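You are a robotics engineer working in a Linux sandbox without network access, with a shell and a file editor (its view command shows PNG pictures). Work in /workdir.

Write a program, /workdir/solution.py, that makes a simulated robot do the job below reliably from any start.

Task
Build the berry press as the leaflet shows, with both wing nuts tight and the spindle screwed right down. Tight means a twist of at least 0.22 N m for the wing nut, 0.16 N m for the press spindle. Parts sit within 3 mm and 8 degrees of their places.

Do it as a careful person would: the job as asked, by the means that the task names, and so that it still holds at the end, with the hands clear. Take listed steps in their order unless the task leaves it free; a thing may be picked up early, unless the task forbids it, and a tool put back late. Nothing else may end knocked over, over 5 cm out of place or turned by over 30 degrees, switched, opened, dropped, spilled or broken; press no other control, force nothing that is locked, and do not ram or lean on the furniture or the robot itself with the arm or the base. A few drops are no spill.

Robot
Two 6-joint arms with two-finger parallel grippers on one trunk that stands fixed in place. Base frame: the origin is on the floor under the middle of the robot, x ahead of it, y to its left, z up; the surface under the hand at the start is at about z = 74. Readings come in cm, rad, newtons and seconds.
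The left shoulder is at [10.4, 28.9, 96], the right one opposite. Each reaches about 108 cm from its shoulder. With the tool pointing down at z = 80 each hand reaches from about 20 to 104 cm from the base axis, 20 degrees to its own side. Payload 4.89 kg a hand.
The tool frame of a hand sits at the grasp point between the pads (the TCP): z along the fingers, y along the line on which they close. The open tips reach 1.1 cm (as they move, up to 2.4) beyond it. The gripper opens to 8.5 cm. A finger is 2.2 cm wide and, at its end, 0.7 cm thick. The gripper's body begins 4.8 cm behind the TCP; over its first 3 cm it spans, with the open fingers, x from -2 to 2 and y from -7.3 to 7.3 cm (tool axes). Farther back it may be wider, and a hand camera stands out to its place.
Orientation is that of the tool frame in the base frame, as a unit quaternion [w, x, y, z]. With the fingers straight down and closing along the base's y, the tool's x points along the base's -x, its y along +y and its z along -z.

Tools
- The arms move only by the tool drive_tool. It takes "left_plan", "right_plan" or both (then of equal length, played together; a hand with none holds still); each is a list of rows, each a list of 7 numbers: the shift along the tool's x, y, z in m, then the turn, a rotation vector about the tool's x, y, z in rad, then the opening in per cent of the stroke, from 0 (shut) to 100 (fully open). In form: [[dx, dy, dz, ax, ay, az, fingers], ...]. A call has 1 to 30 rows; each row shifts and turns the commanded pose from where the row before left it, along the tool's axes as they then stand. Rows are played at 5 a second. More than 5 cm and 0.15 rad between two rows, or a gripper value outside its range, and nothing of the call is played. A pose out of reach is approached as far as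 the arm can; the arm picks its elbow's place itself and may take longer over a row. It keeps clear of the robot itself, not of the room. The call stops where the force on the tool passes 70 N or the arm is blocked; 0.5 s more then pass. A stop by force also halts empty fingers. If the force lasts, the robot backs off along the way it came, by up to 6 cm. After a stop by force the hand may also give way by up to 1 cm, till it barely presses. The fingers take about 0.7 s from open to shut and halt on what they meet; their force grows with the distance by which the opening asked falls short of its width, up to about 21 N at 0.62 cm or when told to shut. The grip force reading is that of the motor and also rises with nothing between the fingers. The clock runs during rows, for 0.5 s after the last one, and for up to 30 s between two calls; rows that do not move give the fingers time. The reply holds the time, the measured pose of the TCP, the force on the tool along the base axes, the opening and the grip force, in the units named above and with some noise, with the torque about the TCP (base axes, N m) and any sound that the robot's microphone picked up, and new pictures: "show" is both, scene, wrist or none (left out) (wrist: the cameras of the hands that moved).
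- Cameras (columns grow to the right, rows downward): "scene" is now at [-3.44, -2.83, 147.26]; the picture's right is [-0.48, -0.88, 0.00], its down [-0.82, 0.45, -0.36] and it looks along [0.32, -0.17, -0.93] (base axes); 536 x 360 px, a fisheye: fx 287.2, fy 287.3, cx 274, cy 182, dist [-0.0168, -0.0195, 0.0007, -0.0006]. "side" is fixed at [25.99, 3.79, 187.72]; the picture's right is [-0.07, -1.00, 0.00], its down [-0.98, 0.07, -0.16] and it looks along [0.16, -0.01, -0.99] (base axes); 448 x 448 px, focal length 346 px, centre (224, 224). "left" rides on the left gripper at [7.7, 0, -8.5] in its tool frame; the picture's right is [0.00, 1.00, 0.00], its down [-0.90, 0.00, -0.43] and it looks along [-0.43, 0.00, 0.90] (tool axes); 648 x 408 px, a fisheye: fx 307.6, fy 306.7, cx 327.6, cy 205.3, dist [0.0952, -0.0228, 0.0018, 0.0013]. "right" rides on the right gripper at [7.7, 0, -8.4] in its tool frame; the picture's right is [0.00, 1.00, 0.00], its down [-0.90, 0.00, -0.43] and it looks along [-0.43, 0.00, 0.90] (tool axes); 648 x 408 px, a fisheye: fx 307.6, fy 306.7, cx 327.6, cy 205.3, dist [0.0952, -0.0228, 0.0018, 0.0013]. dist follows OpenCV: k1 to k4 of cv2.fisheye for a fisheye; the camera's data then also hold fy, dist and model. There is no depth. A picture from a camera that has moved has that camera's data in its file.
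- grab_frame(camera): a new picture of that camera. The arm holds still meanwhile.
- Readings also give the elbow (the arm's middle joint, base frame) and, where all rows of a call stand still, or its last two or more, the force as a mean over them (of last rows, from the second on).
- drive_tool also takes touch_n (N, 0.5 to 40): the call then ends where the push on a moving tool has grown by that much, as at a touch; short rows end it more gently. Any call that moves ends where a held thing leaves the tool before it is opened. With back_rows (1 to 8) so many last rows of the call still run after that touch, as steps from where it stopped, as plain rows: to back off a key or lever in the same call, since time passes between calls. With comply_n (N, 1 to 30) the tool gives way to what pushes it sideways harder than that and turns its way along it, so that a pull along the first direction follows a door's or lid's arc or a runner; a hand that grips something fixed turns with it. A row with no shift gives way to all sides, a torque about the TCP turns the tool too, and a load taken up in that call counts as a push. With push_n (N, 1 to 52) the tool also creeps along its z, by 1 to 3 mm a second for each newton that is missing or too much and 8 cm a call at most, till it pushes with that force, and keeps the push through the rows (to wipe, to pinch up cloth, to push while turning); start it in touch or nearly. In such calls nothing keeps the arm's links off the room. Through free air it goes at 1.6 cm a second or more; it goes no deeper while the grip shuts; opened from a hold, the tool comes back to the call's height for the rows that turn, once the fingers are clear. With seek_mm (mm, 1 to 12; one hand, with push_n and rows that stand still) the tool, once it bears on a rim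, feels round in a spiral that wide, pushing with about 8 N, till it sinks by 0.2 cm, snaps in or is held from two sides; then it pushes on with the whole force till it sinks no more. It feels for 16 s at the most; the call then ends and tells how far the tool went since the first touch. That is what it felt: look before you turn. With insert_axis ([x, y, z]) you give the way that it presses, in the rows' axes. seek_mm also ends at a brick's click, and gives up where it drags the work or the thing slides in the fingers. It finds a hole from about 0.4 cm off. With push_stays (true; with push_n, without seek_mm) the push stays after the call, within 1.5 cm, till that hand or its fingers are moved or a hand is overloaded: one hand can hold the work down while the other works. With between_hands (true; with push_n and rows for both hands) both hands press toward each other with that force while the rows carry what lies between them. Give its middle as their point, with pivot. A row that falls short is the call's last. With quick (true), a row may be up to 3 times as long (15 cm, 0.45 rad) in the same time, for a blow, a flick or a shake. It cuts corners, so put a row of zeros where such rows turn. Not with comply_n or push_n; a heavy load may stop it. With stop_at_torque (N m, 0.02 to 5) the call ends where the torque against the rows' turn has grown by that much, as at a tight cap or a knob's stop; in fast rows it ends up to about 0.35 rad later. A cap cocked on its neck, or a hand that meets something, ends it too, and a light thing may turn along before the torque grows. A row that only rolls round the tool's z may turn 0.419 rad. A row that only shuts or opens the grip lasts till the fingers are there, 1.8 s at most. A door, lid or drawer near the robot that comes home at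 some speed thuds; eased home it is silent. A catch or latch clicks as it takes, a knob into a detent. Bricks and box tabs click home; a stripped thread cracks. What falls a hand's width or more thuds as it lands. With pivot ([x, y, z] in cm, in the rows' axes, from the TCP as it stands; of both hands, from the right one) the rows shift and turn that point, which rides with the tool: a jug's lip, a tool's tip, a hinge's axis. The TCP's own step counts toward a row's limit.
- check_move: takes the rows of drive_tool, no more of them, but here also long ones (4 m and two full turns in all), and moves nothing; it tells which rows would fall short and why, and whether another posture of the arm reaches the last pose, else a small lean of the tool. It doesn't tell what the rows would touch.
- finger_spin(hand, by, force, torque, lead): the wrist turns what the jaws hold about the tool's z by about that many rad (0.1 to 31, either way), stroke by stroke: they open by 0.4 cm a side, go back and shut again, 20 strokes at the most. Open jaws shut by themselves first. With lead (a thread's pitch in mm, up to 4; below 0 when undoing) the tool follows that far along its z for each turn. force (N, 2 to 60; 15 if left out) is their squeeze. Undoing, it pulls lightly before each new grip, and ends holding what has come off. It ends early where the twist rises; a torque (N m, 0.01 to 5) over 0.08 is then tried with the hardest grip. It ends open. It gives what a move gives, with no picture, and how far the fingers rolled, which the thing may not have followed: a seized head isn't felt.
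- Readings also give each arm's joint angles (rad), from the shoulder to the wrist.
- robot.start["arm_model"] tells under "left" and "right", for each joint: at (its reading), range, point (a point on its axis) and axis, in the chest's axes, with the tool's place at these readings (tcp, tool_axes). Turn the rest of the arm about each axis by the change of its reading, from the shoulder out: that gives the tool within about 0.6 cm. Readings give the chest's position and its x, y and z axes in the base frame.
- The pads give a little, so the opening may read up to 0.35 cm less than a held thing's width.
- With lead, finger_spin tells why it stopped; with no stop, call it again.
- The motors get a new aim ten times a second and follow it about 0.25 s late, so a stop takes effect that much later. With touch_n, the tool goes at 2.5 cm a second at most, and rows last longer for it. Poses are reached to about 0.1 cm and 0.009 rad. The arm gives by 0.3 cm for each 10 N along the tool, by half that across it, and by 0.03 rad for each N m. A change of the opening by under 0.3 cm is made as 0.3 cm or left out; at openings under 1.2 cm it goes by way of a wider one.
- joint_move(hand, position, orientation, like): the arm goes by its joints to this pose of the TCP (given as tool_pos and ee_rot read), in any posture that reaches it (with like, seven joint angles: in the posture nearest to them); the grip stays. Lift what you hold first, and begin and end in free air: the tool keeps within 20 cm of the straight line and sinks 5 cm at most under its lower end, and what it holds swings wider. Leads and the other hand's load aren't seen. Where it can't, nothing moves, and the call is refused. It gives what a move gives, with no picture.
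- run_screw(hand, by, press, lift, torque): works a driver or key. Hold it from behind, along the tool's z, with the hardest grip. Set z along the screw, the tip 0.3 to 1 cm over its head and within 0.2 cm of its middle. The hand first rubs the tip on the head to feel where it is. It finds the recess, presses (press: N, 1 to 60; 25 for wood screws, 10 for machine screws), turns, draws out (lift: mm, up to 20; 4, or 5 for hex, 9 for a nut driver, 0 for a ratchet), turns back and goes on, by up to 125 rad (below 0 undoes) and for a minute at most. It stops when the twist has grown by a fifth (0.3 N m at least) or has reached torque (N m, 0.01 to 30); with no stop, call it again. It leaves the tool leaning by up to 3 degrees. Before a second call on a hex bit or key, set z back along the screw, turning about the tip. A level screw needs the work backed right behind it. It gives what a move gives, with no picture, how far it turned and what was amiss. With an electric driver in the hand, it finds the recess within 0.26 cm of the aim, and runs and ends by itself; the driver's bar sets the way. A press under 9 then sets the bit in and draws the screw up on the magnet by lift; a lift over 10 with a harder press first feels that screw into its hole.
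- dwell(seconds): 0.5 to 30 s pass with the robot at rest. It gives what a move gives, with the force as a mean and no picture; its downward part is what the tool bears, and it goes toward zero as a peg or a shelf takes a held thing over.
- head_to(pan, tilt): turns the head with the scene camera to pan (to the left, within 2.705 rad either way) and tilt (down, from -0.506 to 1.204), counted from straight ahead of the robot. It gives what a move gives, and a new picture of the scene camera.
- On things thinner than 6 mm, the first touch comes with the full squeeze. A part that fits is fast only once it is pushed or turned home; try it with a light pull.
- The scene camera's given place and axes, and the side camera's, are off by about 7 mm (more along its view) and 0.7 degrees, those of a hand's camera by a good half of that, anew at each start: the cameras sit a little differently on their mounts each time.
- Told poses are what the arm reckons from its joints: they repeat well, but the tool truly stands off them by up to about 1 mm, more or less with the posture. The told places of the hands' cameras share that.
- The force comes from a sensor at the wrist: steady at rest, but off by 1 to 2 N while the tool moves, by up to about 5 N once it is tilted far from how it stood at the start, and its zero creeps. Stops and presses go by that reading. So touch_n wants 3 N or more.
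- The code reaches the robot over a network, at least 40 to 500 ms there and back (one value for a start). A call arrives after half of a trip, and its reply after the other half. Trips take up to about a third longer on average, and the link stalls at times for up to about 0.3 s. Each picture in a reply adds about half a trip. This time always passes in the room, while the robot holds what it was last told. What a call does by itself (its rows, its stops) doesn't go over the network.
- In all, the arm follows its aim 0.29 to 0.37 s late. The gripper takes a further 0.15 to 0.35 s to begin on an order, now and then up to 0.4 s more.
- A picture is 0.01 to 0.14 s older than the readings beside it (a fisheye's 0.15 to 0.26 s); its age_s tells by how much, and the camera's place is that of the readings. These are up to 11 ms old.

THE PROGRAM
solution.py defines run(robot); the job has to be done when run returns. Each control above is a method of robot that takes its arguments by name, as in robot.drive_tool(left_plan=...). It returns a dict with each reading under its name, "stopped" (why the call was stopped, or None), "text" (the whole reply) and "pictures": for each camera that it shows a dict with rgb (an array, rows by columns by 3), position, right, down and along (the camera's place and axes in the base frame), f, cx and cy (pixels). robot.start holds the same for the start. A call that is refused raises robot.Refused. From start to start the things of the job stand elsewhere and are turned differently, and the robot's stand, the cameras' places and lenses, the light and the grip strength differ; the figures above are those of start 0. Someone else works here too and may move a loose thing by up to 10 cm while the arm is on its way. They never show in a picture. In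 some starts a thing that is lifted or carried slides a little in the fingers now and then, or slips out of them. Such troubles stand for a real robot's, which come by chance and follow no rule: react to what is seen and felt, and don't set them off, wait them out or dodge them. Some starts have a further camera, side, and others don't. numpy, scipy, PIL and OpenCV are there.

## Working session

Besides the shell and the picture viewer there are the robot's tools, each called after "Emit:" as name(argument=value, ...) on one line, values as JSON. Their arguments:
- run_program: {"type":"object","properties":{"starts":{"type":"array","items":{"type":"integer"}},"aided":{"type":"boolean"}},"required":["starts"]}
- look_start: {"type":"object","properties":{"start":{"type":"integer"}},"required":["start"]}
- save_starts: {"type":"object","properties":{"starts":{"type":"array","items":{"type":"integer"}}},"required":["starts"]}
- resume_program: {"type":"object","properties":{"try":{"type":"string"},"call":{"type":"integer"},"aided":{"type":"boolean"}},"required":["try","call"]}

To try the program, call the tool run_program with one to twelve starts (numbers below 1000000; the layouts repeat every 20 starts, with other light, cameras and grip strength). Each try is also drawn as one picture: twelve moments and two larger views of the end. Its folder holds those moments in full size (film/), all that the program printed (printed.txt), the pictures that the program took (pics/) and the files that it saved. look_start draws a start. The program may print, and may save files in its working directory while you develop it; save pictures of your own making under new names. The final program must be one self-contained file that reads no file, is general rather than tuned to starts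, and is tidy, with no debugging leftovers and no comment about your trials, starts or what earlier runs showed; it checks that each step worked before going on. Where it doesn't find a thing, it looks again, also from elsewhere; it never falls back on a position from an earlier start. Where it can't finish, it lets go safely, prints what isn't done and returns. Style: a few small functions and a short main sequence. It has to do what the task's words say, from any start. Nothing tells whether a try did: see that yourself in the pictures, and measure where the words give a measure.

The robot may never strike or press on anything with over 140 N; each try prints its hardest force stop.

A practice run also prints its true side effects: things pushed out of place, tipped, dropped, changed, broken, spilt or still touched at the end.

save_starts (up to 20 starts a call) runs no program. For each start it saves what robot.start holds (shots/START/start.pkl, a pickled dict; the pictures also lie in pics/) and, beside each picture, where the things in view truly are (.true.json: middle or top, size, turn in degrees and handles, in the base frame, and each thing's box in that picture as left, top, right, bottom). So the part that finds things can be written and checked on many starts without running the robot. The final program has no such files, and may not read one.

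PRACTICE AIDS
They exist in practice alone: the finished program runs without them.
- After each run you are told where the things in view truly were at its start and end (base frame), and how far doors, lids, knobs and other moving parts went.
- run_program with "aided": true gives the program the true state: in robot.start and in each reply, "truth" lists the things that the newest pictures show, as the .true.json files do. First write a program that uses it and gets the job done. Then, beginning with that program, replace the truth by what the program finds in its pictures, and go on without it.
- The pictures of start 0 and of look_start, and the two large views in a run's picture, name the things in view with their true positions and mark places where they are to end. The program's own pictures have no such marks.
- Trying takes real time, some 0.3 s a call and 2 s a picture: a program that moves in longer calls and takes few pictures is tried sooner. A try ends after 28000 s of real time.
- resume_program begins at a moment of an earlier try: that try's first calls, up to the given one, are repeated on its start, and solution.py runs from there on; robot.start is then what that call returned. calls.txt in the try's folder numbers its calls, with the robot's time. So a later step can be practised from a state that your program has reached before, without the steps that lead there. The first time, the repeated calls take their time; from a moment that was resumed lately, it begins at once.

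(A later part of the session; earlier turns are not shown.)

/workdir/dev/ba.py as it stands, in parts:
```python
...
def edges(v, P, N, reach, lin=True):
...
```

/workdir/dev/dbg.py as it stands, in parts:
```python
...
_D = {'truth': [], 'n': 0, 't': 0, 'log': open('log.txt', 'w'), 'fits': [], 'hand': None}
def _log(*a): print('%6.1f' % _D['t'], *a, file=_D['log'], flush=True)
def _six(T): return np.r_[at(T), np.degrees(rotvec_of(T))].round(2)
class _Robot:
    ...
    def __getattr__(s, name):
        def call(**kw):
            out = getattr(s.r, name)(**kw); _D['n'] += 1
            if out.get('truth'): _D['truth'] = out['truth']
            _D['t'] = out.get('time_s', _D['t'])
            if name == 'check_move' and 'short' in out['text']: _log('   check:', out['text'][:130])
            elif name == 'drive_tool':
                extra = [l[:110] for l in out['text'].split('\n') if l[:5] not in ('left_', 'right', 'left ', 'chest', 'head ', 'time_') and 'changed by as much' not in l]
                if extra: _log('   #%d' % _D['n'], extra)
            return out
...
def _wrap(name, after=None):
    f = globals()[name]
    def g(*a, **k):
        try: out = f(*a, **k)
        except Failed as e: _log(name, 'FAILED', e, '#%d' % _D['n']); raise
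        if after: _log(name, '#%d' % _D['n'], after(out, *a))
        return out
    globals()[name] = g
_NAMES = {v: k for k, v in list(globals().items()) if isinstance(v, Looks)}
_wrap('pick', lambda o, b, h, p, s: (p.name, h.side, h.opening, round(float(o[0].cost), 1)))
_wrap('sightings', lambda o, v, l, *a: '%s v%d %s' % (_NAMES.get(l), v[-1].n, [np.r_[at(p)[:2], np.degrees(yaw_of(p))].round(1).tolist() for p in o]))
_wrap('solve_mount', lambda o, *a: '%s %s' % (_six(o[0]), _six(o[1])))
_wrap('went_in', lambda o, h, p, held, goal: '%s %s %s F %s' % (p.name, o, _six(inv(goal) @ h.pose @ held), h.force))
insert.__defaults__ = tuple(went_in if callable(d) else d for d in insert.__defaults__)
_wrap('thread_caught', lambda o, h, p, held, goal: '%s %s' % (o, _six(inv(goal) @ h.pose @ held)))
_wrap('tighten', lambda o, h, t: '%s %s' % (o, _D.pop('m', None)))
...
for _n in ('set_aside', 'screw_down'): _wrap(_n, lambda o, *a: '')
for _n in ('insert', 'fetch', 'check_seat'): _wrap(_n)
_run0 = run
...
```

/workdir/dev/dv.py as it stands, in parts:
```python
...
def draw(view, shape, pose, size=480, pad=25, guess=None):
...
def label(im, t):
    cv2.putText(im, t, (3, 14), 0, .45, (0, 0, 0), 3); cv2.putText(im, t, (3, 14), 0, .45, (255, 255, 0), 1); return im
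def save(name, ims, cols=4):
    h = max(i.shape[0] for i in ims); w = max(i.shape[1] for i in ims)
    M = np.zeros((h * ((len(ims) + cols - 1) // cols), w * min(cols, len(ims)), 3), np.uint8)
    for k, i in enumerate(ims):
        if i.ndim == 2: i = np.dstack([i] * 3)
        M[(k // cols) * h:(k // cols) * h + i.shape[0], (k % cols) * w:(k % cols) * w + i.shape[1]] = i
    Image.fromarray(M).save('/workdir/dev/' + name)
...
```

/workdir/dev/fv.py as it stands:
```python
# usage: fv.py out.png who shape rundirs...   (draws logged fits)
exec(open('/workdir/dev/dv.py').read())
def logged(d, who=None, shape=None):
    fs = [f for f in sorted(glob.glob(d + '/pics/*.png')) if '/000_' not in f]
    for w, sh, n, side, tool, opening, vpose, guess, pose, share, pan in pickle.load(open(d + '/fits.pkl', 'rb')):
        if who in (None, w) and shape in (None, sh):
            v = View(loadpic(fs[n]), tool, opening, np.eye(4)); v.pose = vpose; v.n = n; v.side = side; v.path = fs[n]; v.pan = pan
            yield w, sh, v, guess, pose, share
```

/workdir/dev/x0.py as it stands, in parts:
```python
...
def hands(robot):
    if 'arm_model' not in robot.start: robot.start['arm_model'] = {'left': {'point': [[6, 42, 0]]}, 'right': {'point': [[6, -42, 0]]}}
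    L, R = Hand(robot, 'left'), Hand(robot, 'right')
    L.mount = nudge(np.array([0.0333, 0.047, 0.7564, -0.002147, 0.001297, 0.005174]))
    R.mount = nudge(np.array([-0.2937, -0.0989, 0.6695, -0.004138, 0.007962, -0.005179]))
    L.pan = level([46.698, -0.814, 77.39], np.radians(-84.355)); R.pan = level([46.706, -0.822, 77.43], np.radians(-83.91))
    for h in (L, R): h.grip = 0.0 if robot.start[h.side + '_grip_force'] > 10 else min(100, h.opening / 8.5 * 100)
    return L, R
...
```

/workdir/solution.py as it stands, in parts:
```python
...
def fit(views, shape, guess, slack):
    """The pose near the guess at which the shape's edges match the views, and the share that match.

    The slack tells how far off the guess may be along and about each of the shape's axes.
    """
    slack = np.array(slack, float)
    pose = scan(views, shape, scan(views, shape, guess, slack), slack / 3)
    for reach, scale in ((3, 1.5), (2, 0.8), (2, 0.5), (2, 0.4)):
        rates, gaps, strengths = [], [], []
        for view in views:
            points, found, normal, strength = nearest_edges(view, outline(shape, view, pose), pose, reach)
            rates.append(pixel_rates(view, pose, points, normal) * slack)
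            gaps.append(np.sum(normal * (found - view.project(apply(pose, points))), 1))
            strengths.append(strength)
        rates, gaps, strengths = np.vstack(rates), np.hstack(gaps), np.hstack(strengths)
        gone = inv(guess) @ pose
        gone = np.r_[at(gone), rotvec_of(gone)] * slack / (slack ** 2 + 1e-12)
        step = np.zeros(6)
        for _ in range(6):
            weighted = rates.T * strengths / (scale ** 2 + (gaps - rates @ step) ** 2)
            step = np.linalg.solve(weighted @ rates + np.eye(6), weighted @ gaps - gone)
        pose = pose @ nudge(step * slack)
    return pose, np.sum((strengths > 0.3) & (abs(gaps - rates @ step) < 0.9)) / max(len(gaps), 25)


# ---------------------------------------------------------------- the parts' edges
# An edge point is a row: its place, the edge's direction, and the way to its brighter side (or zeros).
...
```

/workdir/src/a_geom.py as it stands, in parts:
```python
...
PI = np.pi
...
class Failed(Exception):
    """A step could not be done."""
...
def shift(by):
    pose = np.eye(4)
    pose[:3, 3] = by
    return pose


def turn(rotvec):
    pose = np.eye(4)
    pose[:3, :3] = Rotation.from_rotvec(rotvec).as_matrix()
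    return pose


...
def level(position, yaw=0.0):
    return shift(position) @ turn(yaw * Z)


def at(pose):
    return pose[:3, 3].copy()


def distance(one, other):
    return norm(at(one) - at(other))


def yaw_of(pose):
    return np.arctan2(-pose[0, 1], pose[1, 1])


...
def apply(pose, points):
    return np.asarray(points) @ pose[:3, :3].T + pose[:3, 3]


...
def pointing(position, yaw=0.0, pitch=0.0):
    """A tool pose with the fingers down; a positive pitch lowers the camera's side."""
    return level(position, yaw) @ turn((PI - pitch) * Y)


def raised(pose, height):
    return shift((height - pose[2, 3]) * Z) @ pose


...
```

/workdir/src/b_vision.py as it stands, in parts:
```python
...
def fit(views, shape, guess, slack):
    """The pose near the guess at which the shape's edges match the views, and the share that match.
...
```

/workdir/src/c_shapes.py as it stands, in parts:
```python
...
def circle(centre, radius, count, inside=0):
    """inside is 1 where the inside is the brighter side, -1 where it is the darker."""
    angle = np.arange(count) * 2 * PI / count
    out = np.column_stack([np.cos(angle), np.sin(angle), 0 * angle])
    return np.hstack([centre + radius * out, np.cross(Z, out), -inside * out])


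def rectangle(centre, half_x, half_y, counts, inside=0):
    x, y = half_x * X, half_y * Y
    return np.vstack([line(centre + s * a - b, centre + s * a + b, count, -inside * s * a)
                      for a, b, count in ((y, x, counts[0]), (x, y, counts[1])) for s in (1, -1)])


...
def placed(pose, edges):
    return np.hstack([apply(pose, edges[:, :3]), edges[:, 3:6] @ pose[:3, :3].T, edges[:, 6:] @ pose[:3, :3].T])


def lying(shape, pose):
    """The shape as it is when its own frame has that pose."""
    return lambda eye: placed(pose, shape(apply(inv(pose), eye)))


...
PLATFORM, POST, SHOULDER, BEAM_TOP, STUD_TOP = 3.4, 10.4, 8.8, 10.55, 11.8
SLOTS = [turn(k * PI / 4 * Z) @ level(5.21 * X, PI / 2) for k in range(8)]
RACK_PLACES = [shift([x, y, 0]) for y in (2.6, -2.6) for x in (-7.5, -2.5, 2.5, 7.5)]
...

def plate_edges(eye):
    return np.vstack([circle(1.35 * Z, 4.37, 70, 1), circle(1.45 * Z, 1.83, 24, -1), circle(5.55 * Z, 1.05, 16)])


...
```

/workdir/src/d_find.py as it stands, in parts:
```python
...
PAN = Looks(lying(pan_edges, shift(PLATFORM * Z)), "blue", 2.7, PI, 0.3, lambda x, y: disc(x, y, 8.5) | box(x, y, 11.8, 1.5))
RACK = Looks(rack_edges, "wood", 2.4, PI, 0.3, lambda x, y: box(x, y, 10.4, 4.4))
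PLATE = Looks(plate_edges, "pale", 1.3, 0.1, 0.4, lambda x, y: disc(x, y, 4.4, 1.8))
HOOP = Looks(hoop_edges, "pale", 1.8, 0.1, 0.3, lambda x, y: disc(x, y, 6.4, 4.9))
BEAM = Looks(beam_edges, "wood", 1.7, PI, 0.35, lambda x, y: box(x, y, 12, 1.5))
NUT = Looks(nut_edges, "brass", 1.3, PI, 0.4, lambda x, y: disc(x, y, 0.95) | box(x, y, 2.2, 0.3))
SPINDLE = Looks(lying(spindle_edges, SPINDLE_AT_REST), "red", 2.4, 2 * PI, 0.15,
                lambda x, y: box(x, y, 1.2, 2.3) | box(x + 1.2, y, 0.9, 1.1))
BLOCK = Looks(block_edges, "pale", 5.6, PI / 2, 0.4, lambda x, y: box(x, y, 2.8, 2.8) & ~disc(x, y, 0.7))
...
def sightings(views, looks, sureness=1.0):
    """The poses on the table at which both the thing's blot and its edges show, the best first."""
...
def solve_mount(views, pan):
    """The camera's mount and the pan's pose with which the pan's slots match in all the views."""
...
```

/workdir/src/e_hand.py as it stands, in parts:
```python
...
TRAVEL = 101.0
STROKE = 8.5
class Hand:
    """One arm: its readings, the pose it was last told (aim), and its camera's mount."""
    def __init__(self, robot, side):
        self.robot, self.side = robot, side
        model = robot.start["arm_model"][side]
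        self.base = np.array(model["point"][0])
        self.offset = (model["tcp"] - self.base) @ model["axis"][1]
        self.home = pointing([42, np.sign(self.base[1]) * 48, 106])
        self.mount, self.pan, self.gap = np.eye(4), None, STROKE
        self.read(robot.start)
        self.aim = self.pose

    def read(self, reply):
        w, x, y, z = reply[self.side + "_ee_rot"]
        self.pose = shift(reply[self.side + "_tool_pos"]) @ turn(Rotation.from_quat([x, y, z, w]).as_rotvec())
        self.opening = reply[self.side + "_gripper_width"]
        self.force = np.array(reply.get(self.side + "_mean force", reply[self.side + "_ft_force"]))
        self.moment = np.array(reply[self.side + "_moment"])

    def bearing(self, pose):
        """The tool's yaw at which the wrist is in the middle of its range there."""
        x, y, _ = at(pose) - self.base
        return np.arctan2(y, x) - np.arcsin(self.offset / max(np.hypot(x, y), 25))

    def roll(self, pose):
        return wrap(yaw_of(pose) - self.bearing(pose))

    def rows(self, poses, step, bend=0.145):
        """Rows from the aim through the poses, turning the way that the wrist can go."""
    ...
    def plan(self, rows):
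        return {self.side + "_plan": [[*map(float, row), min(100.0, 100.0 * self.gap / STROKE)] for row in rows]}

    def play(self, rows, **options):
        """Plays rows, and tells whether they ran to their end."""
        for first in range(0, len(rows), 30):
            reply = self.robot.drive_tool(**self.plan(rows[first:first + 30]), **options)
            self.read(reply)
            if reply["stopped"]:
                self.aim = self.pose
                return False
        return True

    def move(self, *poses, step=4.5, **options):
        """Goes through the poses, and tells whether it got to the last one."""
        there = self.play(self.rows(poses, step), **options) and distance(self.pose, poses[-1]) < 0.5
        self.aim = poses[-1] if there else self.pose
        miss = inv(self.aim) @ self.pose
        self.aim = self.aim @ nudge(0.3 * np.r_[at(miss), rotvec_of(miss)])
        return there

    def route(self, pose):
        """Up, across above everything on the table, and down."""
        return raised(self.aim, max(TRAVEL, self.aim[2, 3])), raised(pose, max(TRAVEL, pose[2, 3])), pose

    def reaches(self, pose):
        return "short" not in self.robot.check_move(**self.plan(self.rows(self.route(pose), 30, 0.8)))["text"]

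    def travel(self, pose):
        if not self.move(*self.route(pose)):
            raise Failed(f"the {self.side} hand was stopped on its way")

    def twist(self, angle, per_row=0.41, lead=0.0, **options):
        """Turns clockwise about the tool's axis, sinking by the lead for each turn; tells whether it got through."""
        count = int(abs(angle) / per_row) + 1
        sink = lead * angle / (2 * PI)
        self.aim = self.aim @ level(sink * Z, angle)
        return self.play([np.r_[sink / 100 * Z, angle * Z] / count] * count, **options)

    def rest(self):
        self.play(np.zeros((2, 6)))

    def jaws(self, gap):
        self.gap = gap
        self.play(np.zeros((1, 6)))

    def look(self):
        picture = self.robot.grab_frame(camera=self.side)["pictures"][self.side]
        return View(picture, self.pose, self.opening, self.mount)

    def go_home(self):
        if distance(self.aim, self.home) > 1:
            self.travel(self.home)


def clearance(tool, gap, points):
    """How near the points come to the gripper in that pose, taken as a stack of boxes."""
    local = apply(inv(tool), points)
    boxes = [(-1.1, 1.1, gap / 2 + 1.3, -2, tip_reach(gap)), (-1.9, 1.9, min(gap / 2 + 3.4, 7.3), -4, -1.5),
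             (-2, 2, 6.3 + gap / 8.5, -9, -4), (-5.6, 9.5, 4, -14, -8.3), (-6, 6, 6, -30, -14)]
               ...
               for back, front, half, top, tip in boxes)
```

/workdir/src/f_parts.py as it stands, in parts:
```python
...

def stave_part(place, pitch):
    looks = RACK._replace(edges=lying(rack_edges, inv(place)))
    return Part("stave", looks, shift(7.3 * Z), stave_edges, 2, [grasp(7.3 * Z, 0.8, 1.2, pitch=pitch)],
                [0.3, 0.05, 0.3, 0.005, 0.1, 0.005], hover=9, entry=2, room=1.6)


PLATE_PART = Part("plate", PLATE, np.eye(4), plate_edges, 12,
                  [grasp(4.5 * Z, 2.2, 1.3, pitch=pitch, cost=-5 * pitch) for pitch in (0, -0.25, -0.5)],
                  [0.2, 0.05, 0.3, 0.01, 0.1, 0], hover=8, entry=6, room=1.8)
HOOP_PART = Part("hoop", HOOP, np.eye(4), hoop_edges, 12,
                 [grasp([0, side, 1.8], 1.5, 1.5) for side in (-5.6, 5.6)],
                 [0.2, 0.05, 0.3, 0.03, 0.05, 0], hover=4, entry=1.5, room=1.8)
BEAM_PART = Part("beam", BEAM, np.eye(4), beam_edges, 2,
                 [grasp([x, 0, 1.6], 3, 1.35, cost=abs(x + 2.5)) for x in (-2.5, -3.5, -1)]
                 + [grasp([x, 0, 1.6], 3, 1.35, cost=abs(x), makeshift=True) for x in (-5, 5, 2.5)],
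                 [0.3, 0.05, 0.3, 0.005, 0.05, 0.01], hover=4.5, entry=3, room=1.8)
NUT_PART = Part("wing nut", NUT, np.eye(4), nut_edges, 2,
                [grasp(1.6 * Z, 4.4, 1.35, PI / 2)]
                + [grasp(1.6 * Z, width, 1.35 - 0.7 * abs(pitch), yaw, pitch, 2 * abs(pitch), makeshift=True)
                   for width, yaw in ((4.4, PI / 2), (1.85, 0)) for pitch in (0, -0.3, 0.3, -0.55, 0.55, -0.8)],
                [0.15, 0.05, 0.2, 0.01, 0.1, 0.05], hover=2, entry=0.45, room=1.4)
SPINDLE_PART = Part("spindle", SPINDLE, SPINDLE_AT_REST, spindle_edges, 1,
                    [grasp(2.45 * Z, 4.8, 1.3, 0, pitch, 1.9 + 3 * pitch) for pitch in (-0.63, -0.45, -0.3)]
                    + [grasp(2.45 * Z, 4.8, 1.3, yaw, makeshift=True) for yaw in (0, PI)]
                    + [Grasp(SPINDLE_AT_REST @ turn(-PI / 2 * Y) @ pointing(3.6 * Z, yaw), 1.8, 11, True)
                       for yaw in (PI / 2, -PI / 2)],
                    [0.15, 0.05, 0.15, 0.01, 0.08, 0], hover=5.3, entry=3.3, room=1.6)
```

View /workdir/dev/o.png

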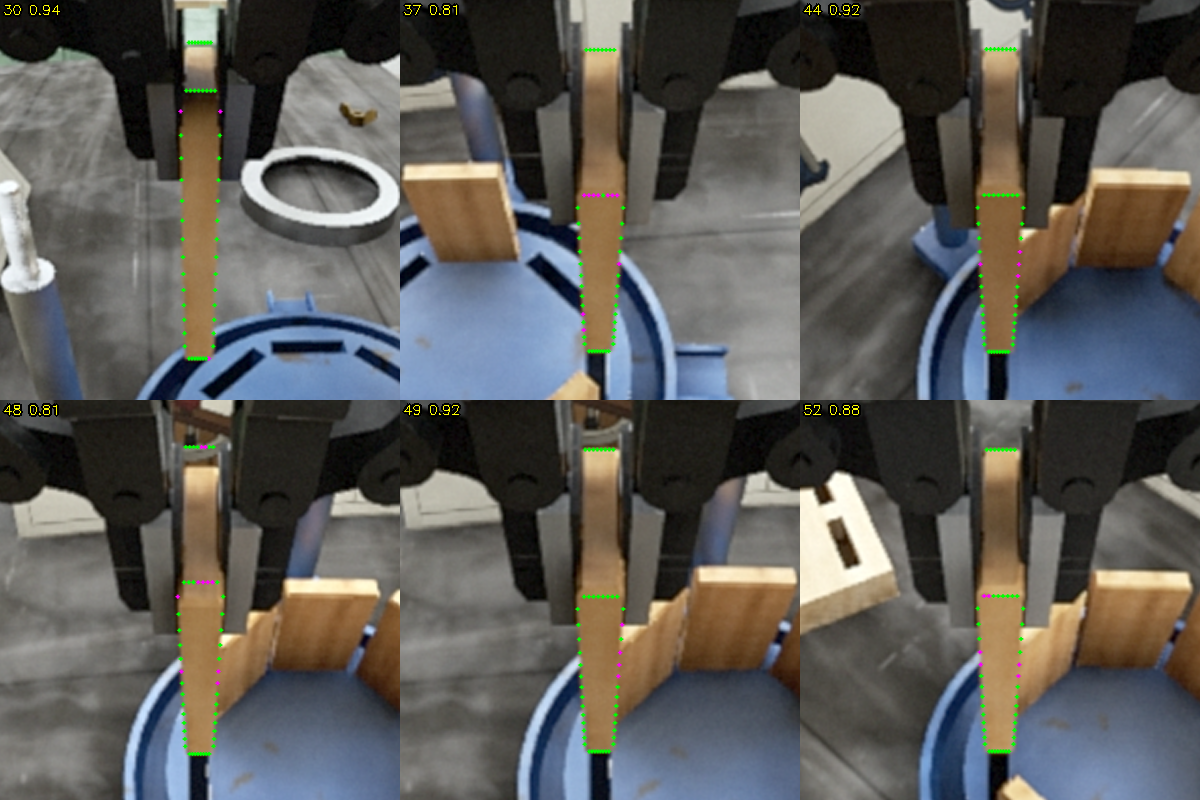

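```bash
cd /workdir && cat > dev/t8.py <<'EOF'
exec(open('/workdir/dev/fv.py').read())
import re
ims=[]
for s in (7,13,5):
    res=[l for l in open(f'runs/016_start{s}/log.txt') if 'went_in' in l and 'stave' in l]
    filled=[]
    for (w,sh,v,guess,pose,share),l in zip(logged(f'runs/016_start{s}','insert','stave_edges'),res):
        ok='True' in l; off=np.array(re.search(r'\[(.*?)\]',l).group(1).split(),float)
        k=int(np.argmin([distance(v.pan@sl, pose) for sl in SLOTS]))
        def shape(eye): return np.vstack([placed(sl, rectangle(0 * Z, 1.85, 0.45, (8, 3), -1)) for j,sl in enumerate(SLOTS) if j not in filled]+[circle(-0.69 * Z, 8.5, 30, 1), circle(-0.69 * Z, 8.1, 30, -1)])
        out=[]
        for shp in (shape, pan_edges):
            pan,sh2=fit([v],shp,v.pan,[.1,.1,.03,0,0,.005])
            d=level(0*Z,yaw_of(pose))[:3,:3].T@(at(pan@SLOTS[k])-at(v.pan@SLOTS[k]))
            out.append((d[:2].round(2),round(float(sh2),2)))
            if shp is shape and (s,v.n) in ((7,27),(13,30),(13,37),(13,44),(13,52),(5,48)): ims.append(label(draw(v, shape, pan, size=450), f'{s} {v.n} {sh2:.2f}'))
        foot=off[:2]+6.7*np.radians([-off[4],off[3]])
        print(s,v.n,k,'OK ' if ok else 'no ',foot.round(2),*out[0],*out[1],'=>',(foot-out[0][0]).round(2))
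        if ok: filled.append(k)
save('o.png', ims, 3)
EOF
python3 dev/t8.py
```

```text
7 27 0 no  [-0.06 -0.02] [-0.   -0.03] 0.97 [-0.01 -0.02] 0.93 => [-0.06  0.01]
7 28 0 no  [-0.04 -0.  ] [ 0.04 -0.03] 0.99 [ 0.03 -0.02] 0.92 => [-0.08  0.03]
7 29 0 no  [0.07 0.1 ] [ 0.03 -0.02] 0.99 [ 0.02 -0.01] 0.93 => [0.04 0.12]
7 30 0 no  [-0.02 -0.06] [ 0.03 -0.02] 0.97 [ 0.03 -0.01] 0.91 => [-0.05 -0.04]
7 31 0 no  [ 0.11 -0.05] [ 0.04 -0.03] 0.98 [ 0.04 -0.02] 0.91 => [ 0.07 -0.02]
7 32 0 no  [-0.14 -0.02] [ 0.01 -0.03] 0.98 [ 0.01 -0.02] 0.93 => [-0.15  0.01]
7 33 0 no  [0.12 0.22] [ 0.05 -0.01] 0.99 [ 0.05 -0.  ] 0.93 => [0.07 0.23]
7 34 0 OK  [-0.06 -0.09] [ 0.05 -0.  ] 0.97 [0.05 0.01] 0.96 => [-0.11 -0.09]
7 37 4 OK  [ 0.02 -0.06] [ 0.02 -0.01] 0.93 [-0.02 -0.01] 0.85 => [ 0.   -0.05]
7 40 1 OK  [ 0.05 -0.  ] [ 0.01 -0.01] 0.95 [ 0.02 -0.01] 0.85 => [0.04 0.01]
7 43 2 OK  [-0.03  0.04] [-0.04  0.02] 0.81 [-0.05  0.02] 0.78 => [0.01 0.02]
13 27 0 OK  [0.01 0.  ] [0.01 0.07] 0.97 [-0.01  0.06] 0.93 => [ 0.   -0.07]
13 30 4 no  [ 0.07 -0.  ] [-0.01  0.02] 0.96 [-0.02  0.02] 0.87 => [ 0.08 -0.02]
13 31 4 OK  [-0.1   0.02] [ 0. -0.] 0.96 [-0.01  0.01] 0.84 => [-0.1   0.02]
13 34 1 OK  [-0.04 -0.03] [0.01 0.02] 0.88 [-0.01  0.01] 0.8 => [-0.05 -0.05]
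13 37 2 no  [-0.09  0.04] [0.05 0.01] 0.81 [0.05 0.01] 0.69 => [-0.14  0.03]
13 38 2 OK  [ 0.02 -0.  ] [-0.01 -0.04] 0.78 [-0.01 -0.04] 0.71 => [0.03 0.04]
13 41 3 OK  [0.   0.04] [0.03 0.04] 0.85 [0.05 0.03] 0.71 => [-0.03 -0.  ]
13 44 5 no  [ 0.01 -0.  ] [-0.05  0.02] 0.77 [-0.04  0.01] 0.6 => [ 0.06 -0.02]
13 45 5 OK  [0.02 0.03] [-0.01 -0.  ] 0.79 [-0.   -0.01] 0.56 => [0.03 0.03]
13 48 6 no  [-0.07 -0.01] [-0.04  0.02] 0.75 [-0.02  0.01] 0.56 => [-0.03 -0.03]
13 49 6 OK  [-0.01  0.01] [-0.04 -0.01] 0.75 [-0.02 -0.01] 0.51 => [0.03 0.02]
13 52 7 OK  [-0.02  0.05] [0.01 0.03] 0.64 [-0.02  0.04] 0.52 => [-0.03  0.02]
5 27 0 OK  [-0.03  0.02] [-0.02 -0.03] 0.96 [-0.04 -0.01] 0.91 => [-0.01  0.05]
5 30 4 OK  [-0.01 -0.01] [-0.01 -0.  ] 0.94 [-0.02 -0.01] 0.85 => [ 0.   -0.01]
5 33 1 OK  [ 0.04 -0.02] [-0.01 -0.  ] 0.92 [-0.02 -0.01] 0.85 => [ 0.05 -0.02]
5 36 2 OK  [-0.   -0.04] [-0.02  0.02] 0.81 [-0.02  0.02] 0.74 => [ 0.02 -0.06]
5 39 3 OK  [0.03 0.  ] [-0.01 -0.01] 0.88 [-0.01 -0.02] 0.75 => [0.04 0.01]
5 42 5 OK  [0.03 0.05] [0.02 0.03] 0.7 [0.03 0.02] 0.65 => [0.01 0.02]
5 45 6 OK  [ 0.07 -0.01] [ 0.01 -0.03] 0.75 [ 0.   -0.04] 0.51 => [0.06 0.02]
5 48 7 OK  [0.04 0.1 ] [ 0.01 -0.  ] 0.57 [0.   0.01] 0.51 => [0.03 0.1 ]
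```

View /workdir/dev/o.png

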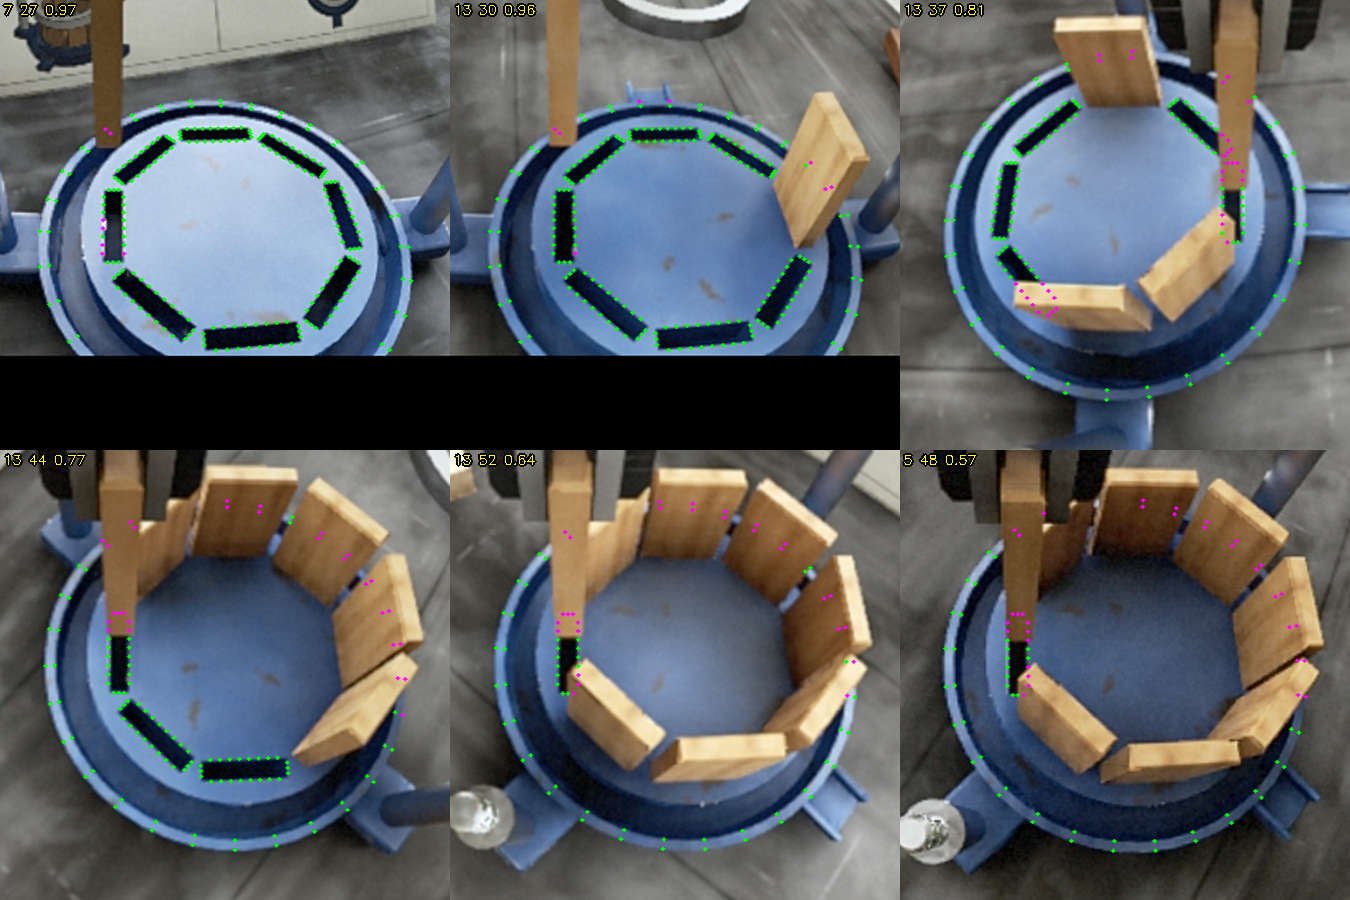

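```bash
cd /workdir && python3 - <<'EOF'
import re
def sub(path, a, b, n=1):
    s=open(path).read(); assert s.count(a)>=1, (path,a); open(path,'w').write(s.replace(a,b) if n==0 else s.replace(a,b,n))
sub('src/c_shapes.py', '''def plate_edges(eye):''', '''def stave_top_edges(eye):
    return rectangle(8.55 * Z, 1.77, 0.39, (12, 4))


def plate_edges(eye):''')
sub('src/f_parts.py', '''def stave_part(place, pitch):
    looks = RACK._replace(edges=lying(rack_edges, inv(place)))
''', '''def stave_part(pitch):
    looks = RACK._replace(edges=stave_top_edges)
''')
sub('src/e_hand.py', '''        self.mount, self.pan, self.gap = np.eye(4), None, STROKE
''', '''        self.mount, self.pan, self.held, self.gap = np.eye(4), None, None, STROKE
''')
sub('src/e_hand.py', '''        self.moment = np.array(reply[self.side + "_moment"])
''', '''        self.moment = np.array(reply[self.side + "_moment"])
        self.stopped = reply.get("stopped")

    def holds(self):
        return self.gap == 0 and self.opening > 0.4
''')
sub('src/e_hand.py', '''            reply = self.robot.drive_tool(**self.plan(rows[first:first + 30]), **options)
            self.read(reply)
            if reply["stopped"]:''', '''            self.read(self.robot.drive_tool(**self.plan(rows[first:first + 30]), **options))
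            if self.stopped:''')
sub('src/e_hand.py', '''        if not self.move(*self.route(pose)):
            raise Failed(f"the {self.side} hand was stopped on its way")''', '''        if not self.move(*self.route(pose)) and (self.stopped or not self.move(pose)):
            raise Failed(f"the {self.side} hand didn't get there ({self.stopped or 'out of reach'})")''')
EOF
cat > src/g_job.py <<'EOF'


# ---------------------------------------------------------------- keeping track of the table

SURVEY_SPOTS = {"left": [(66, 12), (46, 24)], "right": [(44, -24), (64, -44)]}
# Views of the pan: how far beyond its middle and how high over it, the tool's yaw and its pitch.
PAN_VIEWS = [(3, 26, 0, 0), (-6, 17, 0, 0.5), (3, 16, -1.2, 0), (3, 16, -2.4, 0), (3, 16, 0, 0),
             (3, 16, 1.2, 0), (3, 16, 2.4, 0), (5, 17, 1.8, -0.45)]


class Bench:
    """The two hands, and what is known of the things on the table."""

    def __init__(self, robot):
        self.hands = [Hand(robot, "left"), Hand(robot, "right")]
        self.loose = {PAN: 1, RACK: 1, PLATE: 1, HOOP: 1, BEAM: 1, NUT: 2, SPINDLE: 1, BLOCK: 1}
        self.seen, self.surveys = {}, 0

    def call(self, hand):
        """Sends the other hand out of the way."""
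        self.hands[hand is self.hands[0]].go_home()
        return hand

    def nearest_hands(self, pose):
        return sorted(self.hands, key=lambda hand: norm(hand.base - at(pose)))

    def survey(self):
        """Looks over the whole table, each time from somewhat other places."""
        views, aside = [], 5 * np.sin(self.surveys * np.array([1.3, 2.2, 0]))
        for hand in self.hands:
            hand.gap = STROKE
            for x, y in SURVEY_SPOTS[hand.side]:
                self.call(hand).travel(pointing([x, y, 107] + aside, 0, -0.44))
                views.append(hand.look())
        self.seen = {looks: sightings(views, looks, 0.5) for looks, count in self.loose.items() if count}
        self.surveys += 1

    def seek(self, looks):
        """Yields where such a thing lies, made sure of from right above it; asked for more, looks round anew."""
        for attempt in range(6):
            if attempt:
                self.survey()
            for guess in self.seen.get(looks, []):
                hand = self.call(self.nearest_hands(guess)[0])
                above = level(at(guess), hand.bearing(guess)) @ pointing([6, 0, 20], 0, -0.44)
                if hand.reaches(above):
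                    hand.travel(above)
                    hand.jaws(STROKE)
                    yield from [pose for pose in sightings([hand.look()], looks) if distance(pose, guess) < 3][:1]
        raise Failed("there is no such part to be seen and taken")

    def obstacles(self, target):
        """Points on all things but the one at the target."""
        things = [(pan_edges, self.hands[0].pan), (nut_edges, self.hands[0].pan @ shift([POST, 0, BEAM_TOP])),
                  (nut_edges, self.hands[0].pan @ shift([-POST, 0, BEAM_TOP]))]
        things += [(looks.edges, pose) for looks, poses in self.seen.items() if looks is not PAN
                   for pose in poses[:self.loose[looks]] if distance(pose, target) > 2.5]
        return np.vstack([apply(pose, shape(np.array([1.0, 1.0, 99.0]))[:, :3]) for shape, pose in things])

    def used(self, looks, spot):
        if looks in self.loose:
            self.loose[looks] -= 1
            self.seen[looks] = [other for other in self.seen[looks] if distance(other, spot) > 2.5]


def measure_pan(bench):
    """Finds the pan, and with each hand its exact pose and the mount of that hand's camera."""
    pan = next(bench.seek(PAN)) @ shift(PLATFORM * Z)
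    for hand in reversed(bench.hands):
        centre, views = level(at(pan), bench.call(hand).bearing(pan)), []
        hand.travel(centre @ pointing([3, 0, 26]))
        for out, up, yaw, pitch in PAN_VIEWS:
            hand.move(centre @ turn(yaw * Z) @ pointing([out, 0, up], 0, pitch))
            views.append(hand.look())
        hand.mount, hand.pan = solve_mount(views, pan)
        pan = hand.pan
    bench.survey()


# ---------------------------------------------------------------- picking and placing

def choose_grasp(bench, part, spot):
    """The hand and the best grasp that leaves room for its gripper, and the spot turned to suit them."""
    points = bench.obstacles(spot)
    poses = [spot @ turn(2 * PI * k / part.turns * Z) for k in range(part.turns)]
    ways = [(pose, hold, clearance(pose @ hold.pose, hold.width + part.room, points))
            for pose in poses for hold in part.grasps]
    for hand in bench.nearest_hands(spot):
        costs = [hold.cost + abs(hand.roll(pose @ hold.pose)) + 2 * max(1.5 - room, 0) for pose, hold, room in ways]
        for pose, hold, room in (ways[k] for k in np.argsort(costs)):
            if room > 0.3 and bench.call(hand).reaches(pose @ hold.pose):
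                return hand, hold, pose
    raise Failed(f"there is no room to grip the {part.name}")


def pick(hand, part, hold, spot):
    """Takes the part from the spot, after a last look from close by."""
    hand.gap = hold.width + part.room
    hand.travel(shift(3.8 * Z) @ spot @ hold.pose)
    spot, share = fit([hand.look()], part.looks.edges, spot, [0.2, 0.2, 0.03, 0, 0, 0.04])
    if share < 0.3 or not hand.move(shift(3.5 * Z) @ spot @ hold.pose, spot @ hold.pose, step=0.5, touch_n=5):
        raise Failed(f"the {part.name} is no longer where it was")
    hand.jaws(0)
    if abs(hand.opening - hold.width) > 0.3:
        hand.jaws(hold.width + part.room)
        raise Failed(f"the fingers missed the {part.name}")
    hand.held = inv(hand.pose) @ spot @ part.rest
    hand.move(shift(3 * Z) @ hand.aim, step=1)


def let_go(hand, room):
    hand.jaws(hand.opening + room)
    hand.move(shift(5 * Z) @ hand.aim, step=2)


def set_aside(bench, hand, part, spot):
    """Puts the held part down on a roomy piece of table near the spot where it lay."""
    points = bench.obstacles(spot)[:, :2]
    own = apply(spot, part.looks.edges(99 * Z)[::4, :3])[:, :2]
    options = []
    for x, y in np.mgrid[40:60:3, -52:53:4].reshape(2, -1).T:
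        way = np.array([x, y]) - spot[:2, 3]
        room = norm((own + way)[:, None] - points, axis=-1).min()
        options.append((norm(way) + 6 * max(8 - room, 0), shift([*way, 0]) @ spot))
    for _, spot in sorted(options, key=lambda option: option[0])[:20]:
        down = spot @ part.rest @ inv(hand.held)
        if hand.reaches(down):
            hand.travel(shift(2 * Z) @ down)
            hand.move(shift(-0.2 * Z) @ down, step=0.3, touch_n=3)
            let_go(hand, part.room)
            return
    raise Failed(f"there is no place to put the {part.name} down")


def best_goal(bench, hand, places):
    """Of equally good places in the pan's frame, the one that the hand gets to most easily."""
    points = bench.obstacles(hand.pose)

    def cost(place):
        tool = hand.pan @ place @ inv(hand.held)
        return abs(hand.roll(tool)) + max(1 - clearance(tool, hand.opening, points), 0)

    for place in sorted(places, key=cost):
        if hand.reaches(hand.pan @ place @ inv(hand.held)):
            return hand.pan @ place
    raise Failed("its place is out of reach")


def went_in(hand, part, goal):
    return (inv(goal) @ hand.pose @ hand.held)[2, 3] < min(part.entry - 0.9, 1.6)


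POKES = [(0, 0), (0, 0), (0, 1), (0, -1), (1, 0), (-1, 0), (1.3, 1.3), (-1.3, -1.3), (-1.3, 1.3), (1.3, -1.3)]


def insert(hand, part, goal, is_in=went_in, push=8):
    """Lowers the held part into its place; where it catches, looks again and tries a little to the side."""
    hand.travel(shift(part.hover * Z) @ goal @ inv(hand.held))
    for poke in POKES:
        if not hand.holds():
            raise Failed(f"the {part.name} slipped out")
        pose, share = fit([hand.look()], part.edges, hand.pose @ hand.held, part.slack)
        if share > 0.4:
            hand.held = inv(hand.pose) @ pose
        tool = goal @ shift(0.12 * np.r_[poke, 0]) @ inv(hand.held)
        hand.move(shift((part.entry + 0.7) * Z) @ tool, step=2)
        hand.move(shift(-0.3 * Z) @ tool, step=0.25, touch_n=push)
        if hand.holds() and is_in(hand, part, goal):
            return
        hand.move(shift(part.hover * Z) @ raised(hand.aim, tool[2, 3]), shift(part.hover * Z) @ tool, step=2)
    raise Failed(f"the {part.name} doesn't go in")


def mount(bench, part, spots, places, **options):
    """Takes the part from the next spot to one of the places, anew after a mishap; gives the hand and that pose."""
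    for spot in spots:
        hand, hold, spot = choose_grasp(bench, part, spot)
        try:
            pick(hand, part, hold, spot)
            if not hold.makeshift:
                goal = best_goal(bench, hand, places)
                insert(hand, part, goal, **options)
                bench.used(part.looks, spot)
                return hand, goal
        except Failed as mishap:
            print(f"Trying again: {mishap}.")
        if hand.holds():
            set_aside(bench, hand, part, spot)
        hand.travel(raised(hand.aim, TRAVEL))


def check_seat(hand, part, goal):
    pose, share = fit([hand.look()], part.edges, goal, [0.1, 0.1, 0.2, 0.02, 0.02, 0.03])


def lay_in(bench, part, spots, places):
    hand, goal = mount(bench, part, spots, places)
    let_go(hand, 0.7 * part.room)
    check_seat(hand, part, goal)
    return hand


def around(position, count):
    return [level(position, 2 * PI * k / count) for k in range(count)]


# ---------------------------------------------------------------- screwing

def thread_caught(hand, *_):
    """Turns the held part under a light push, and feels whether it then withstands a pull."""
    hand.twist(hand.roll(hand.aim) + 2.4, 0.26, push_n=3, stop_at_torque=0.2)
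    hand.aim = raised(hand.aim, hand.pose[2, 3])
    hand.move(shift(0.3 * Z) @ hand.aim, step=0.1)
    hand.rest()
    caught = hand.force[2] < -3
    hand.move(shift(-0.2 * Z) @ hand.aim)
    return caught


def tighten(hand, torque):
    """Turns on in small steps till the part withstands the torque; tells whether it came to that."""
    for _ in range(25):
        hand.twist(0.03)
        first = hand.moment[2]
        hand.rest()
        if min(first, hand.moment[2]) >= torque:
            return True
    return False


def screw_down(hand, position, span, gap, lead, torque, back):
    """Turns the part under the hand by half turns, with the jaws at that gap, till it is tight."""
    for _ in range(20):
        hand.jaws(span + 1.4)
        hand.twist(-back)
        hand.move(pointing(position, yaw_of(hand.aim)))
        unloaded = hand.moment[2]
        hand.jaws(gap)
        while hand.roll(hand.aim) > -1.5:
            ran_free = hand.twist(hand.roll(hand.aim) + 1.6, 0.112, lead, stop_at_torque=0.1)
            if not ran_free and tighten(hand, unloaded + torque):
                let_go(hand, span + 1.4 - hand.opening)
                return
        back = PI + 0.15
    raise Failed("it doesn't get tight")


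# ---------------------------------------------------------------- the steps of the leaflet

def set_staves(bench):
    """The slots beside the posts come first, with the hand leaning so that it clears the post."""
    spots = (rack @ place for rack in bench.seek(RACK) for place in RACK_PLACES)
    for slot in (0, 4, 1, 2, 3, 5, 6, 7):
        lay_in(bench, stave_part(0.5 * (slot % 4 == 0)), spots, [SLOTS[slot] @ way for way in around(4.7 * Z, 2)])


def set_plate(bench):
    lay_in(bench, PLATE_PART, bench.seek(PLATE), around(0 * Z, 12))


def set_hoop(bench):
    lay_in(bench, HOOP_PART, bench.seek(HOOP), around(4.5 * Z, 2))


def set_beam(bench):
    lay_in(bench, BEAM_PART, bench.seek(BEAM), around(SHOULDER * Z, 2))


def set_nut(bench, side):
    """The nut is started by its wing tips; then the half open fingers drive its wings like a fork."""
    stud = [side * POST, 0, STUD_TOP - NUT_PART.entry]
    hand, _ = mount(bench, NUT_PART, bench.seek(NUT), around(stud, 36), is_in=thread_caught, push=3)
    seat = hand.pan @ shift([side * POST, 0, BEAM_TOP])
    screw_down(hand, at(seat) + 3.0 * Z, 4.4, 2.6, 0.0, 0.3, back=4.1)
    check_seat(hand, NUT_PART, level(at(seat), yaw_of(hand.pose) + 0.83))


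def set_spindle(bench):
    """The spindle is stood in the ring by a leaning hand, and then gripped anew from above."""
    hand = lay_in(bench, SPINDLE_PART, bench.seek(SPINDLE), around(14.45 * Z, 24))
    seat = hand.pan @ shift(12.85 * Z)
    hand.move(pointing(at(seat) + 8 * Z, hand.bearing(seat) + 1.6))
    screw_down(hand, at(seat) + 1.4 * Z, 4.8, 0.0, 0.4, 0.24, back=0.0)
    check_seat(hand, SPINDLE_PART, seat)


STEPS = [("finding the pan", measure_pan), ("staves", set_staves), ("plate", set_plate), ("hoop", set_hoop),
         ("beam", set_beam), ("first wing nut", lambda bench: set_nut(bench, 1)),
         ("second wing nut", lambda bench: set_nut(bench, -1)), ("spindle", set_spindle)]


def run(robot):
    bench = Bench(robot)
    for done, (name, step) in enumerate(STEPS):
        try:
            step(bench)
        except (Failed, robot.Refused) as failure:
            print(f"Stopped at '{name}': {failure}. Not done:", ", ".join(name for name, _ in STEPS[done:]))
            break
    else:
        print("The press is built.")
    for hand in bench.hands:
        hand.move(*hand.route(hand.home))
EOF
grep -n "grab_frame" dev/base.py dev/e2.py dev/e3.py | head -5; grep -rn "keys\|dict_keys" runs/00[2-5]_start0/printed.txt | cut -c1-900 | head
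```

```text
dev/base.py:46:        r = s.robot.grab_frame(camera=s.side)
dev/e2.py:5:        r = robot.grab_frame(camera=a.side)
dev/e3.py:47:    L.jaws(1.8); L.go(L.ap + 8 * Z); r = robot.grab_frame(camera='left'); print([t for t in r['truth'] if t['name'] in ('oak stave', 'press pan') and t['centre'][1] < 12])
runs/002_start0/printed.txt:31:dict_keys(['stopped', 'text', 'time_s', 'left_tool_pos', 'left_ee_rot', 'left_ft_force', 'left_moment', 'left_gripper_width', 'left_grip_force', 'left_joint angles', 'left_elbow', 'right_tool_pos', 'right_ee_rot', 'right_ft_force', 'right_moment', 'right_gripper_width', 'right_grip_force', 'right_joint angles', 'right_elbow', "right joints allow a turn about the tool's z of", 'chest position', 'chest axes', 'head pan, tilt', 'truth', 'pictures'])
```

```bash
cd /workdir && cat > dev/ed.py <<'EOF'
def sub(path, a, b, n=1):
    path = '/workdir/' + path
    s=open(path).read(); assert s.count(a)>=1, (path,a); open(path,'w').write(s.replace(a,b) if n==0 else s.replace(a,b,n))
EOF
python3 - <<'EOF'
exec(open('/workdir/dev/ed.py').read())
sub('src/g_job.py', '''    hand.move(shift(0.3 * Z) @ hand.aim, step=0.1)
    hand.rest()
    caught = hand.force[2] < -3
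    hand.move(shift(-0.2 * Z) @ hand.aim)
    return caught
''', '''    for _ in range(6):
        hand.move(shift(0.12 * Z) @ hand.aim)
        hand.rest()
        if hand.force[2] < -4:
            hand.move(shift(-0.12 * Z) @ hand.aim)
            return True
    return False
''')
sub('dev/dbg.py', '''_wrap('pick', lambda o, b, h, p, s: (p.name, h.side, h.opening, round(float(o[0].cost), 1)))''', '''_wrap('pick', lambda o, h, p, g, s: (p.name, h.side, h.opening, round(float(g.cost), 1)))''')
sub('dev/dbg.py', '''lambda o, h, p, held, goal: '%s %s %s F %s' % (p.name, o, _six(inv(goal) @ h.pose @ held), h.force))''', '''lambda o, h, p, goal: '%s %s %s F %s' % (p.name, o, _six(inv(goal) @ h.pose @ h.held), h.force))''')
sub('dev/dbg.py', '''lambda o, h, p, held, goal: '%s %s' % (o, _six(inv(goal) @ h.pose @ held)))''', '''lambda o, h, p, goal: '%s %s' % (o, _six(inv(goal) @ h.pose @ h.held)))''')
sub('dev/dbg.py', "('insert', 'fetch', 'check_seat')", "('insert', 'choose_grasp', 'best_goal', 'mount', 'check_seat')")
sub('dev/dbg.py', '''            if name == 'check_move' and''', '''            if name == 'grab_frame' and _D['n'] < 4: _log(list(out))
            if name == 'check_move' and''')
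EOF
cat src/*.py dev/dbg.py > solution.py && python3 -c "import ast;ast.parse(open('solution.py').read())" && python3 -m pyflakes solution.py 2>&1 | head
```

```text
python3.13: No module named pyflakes
```

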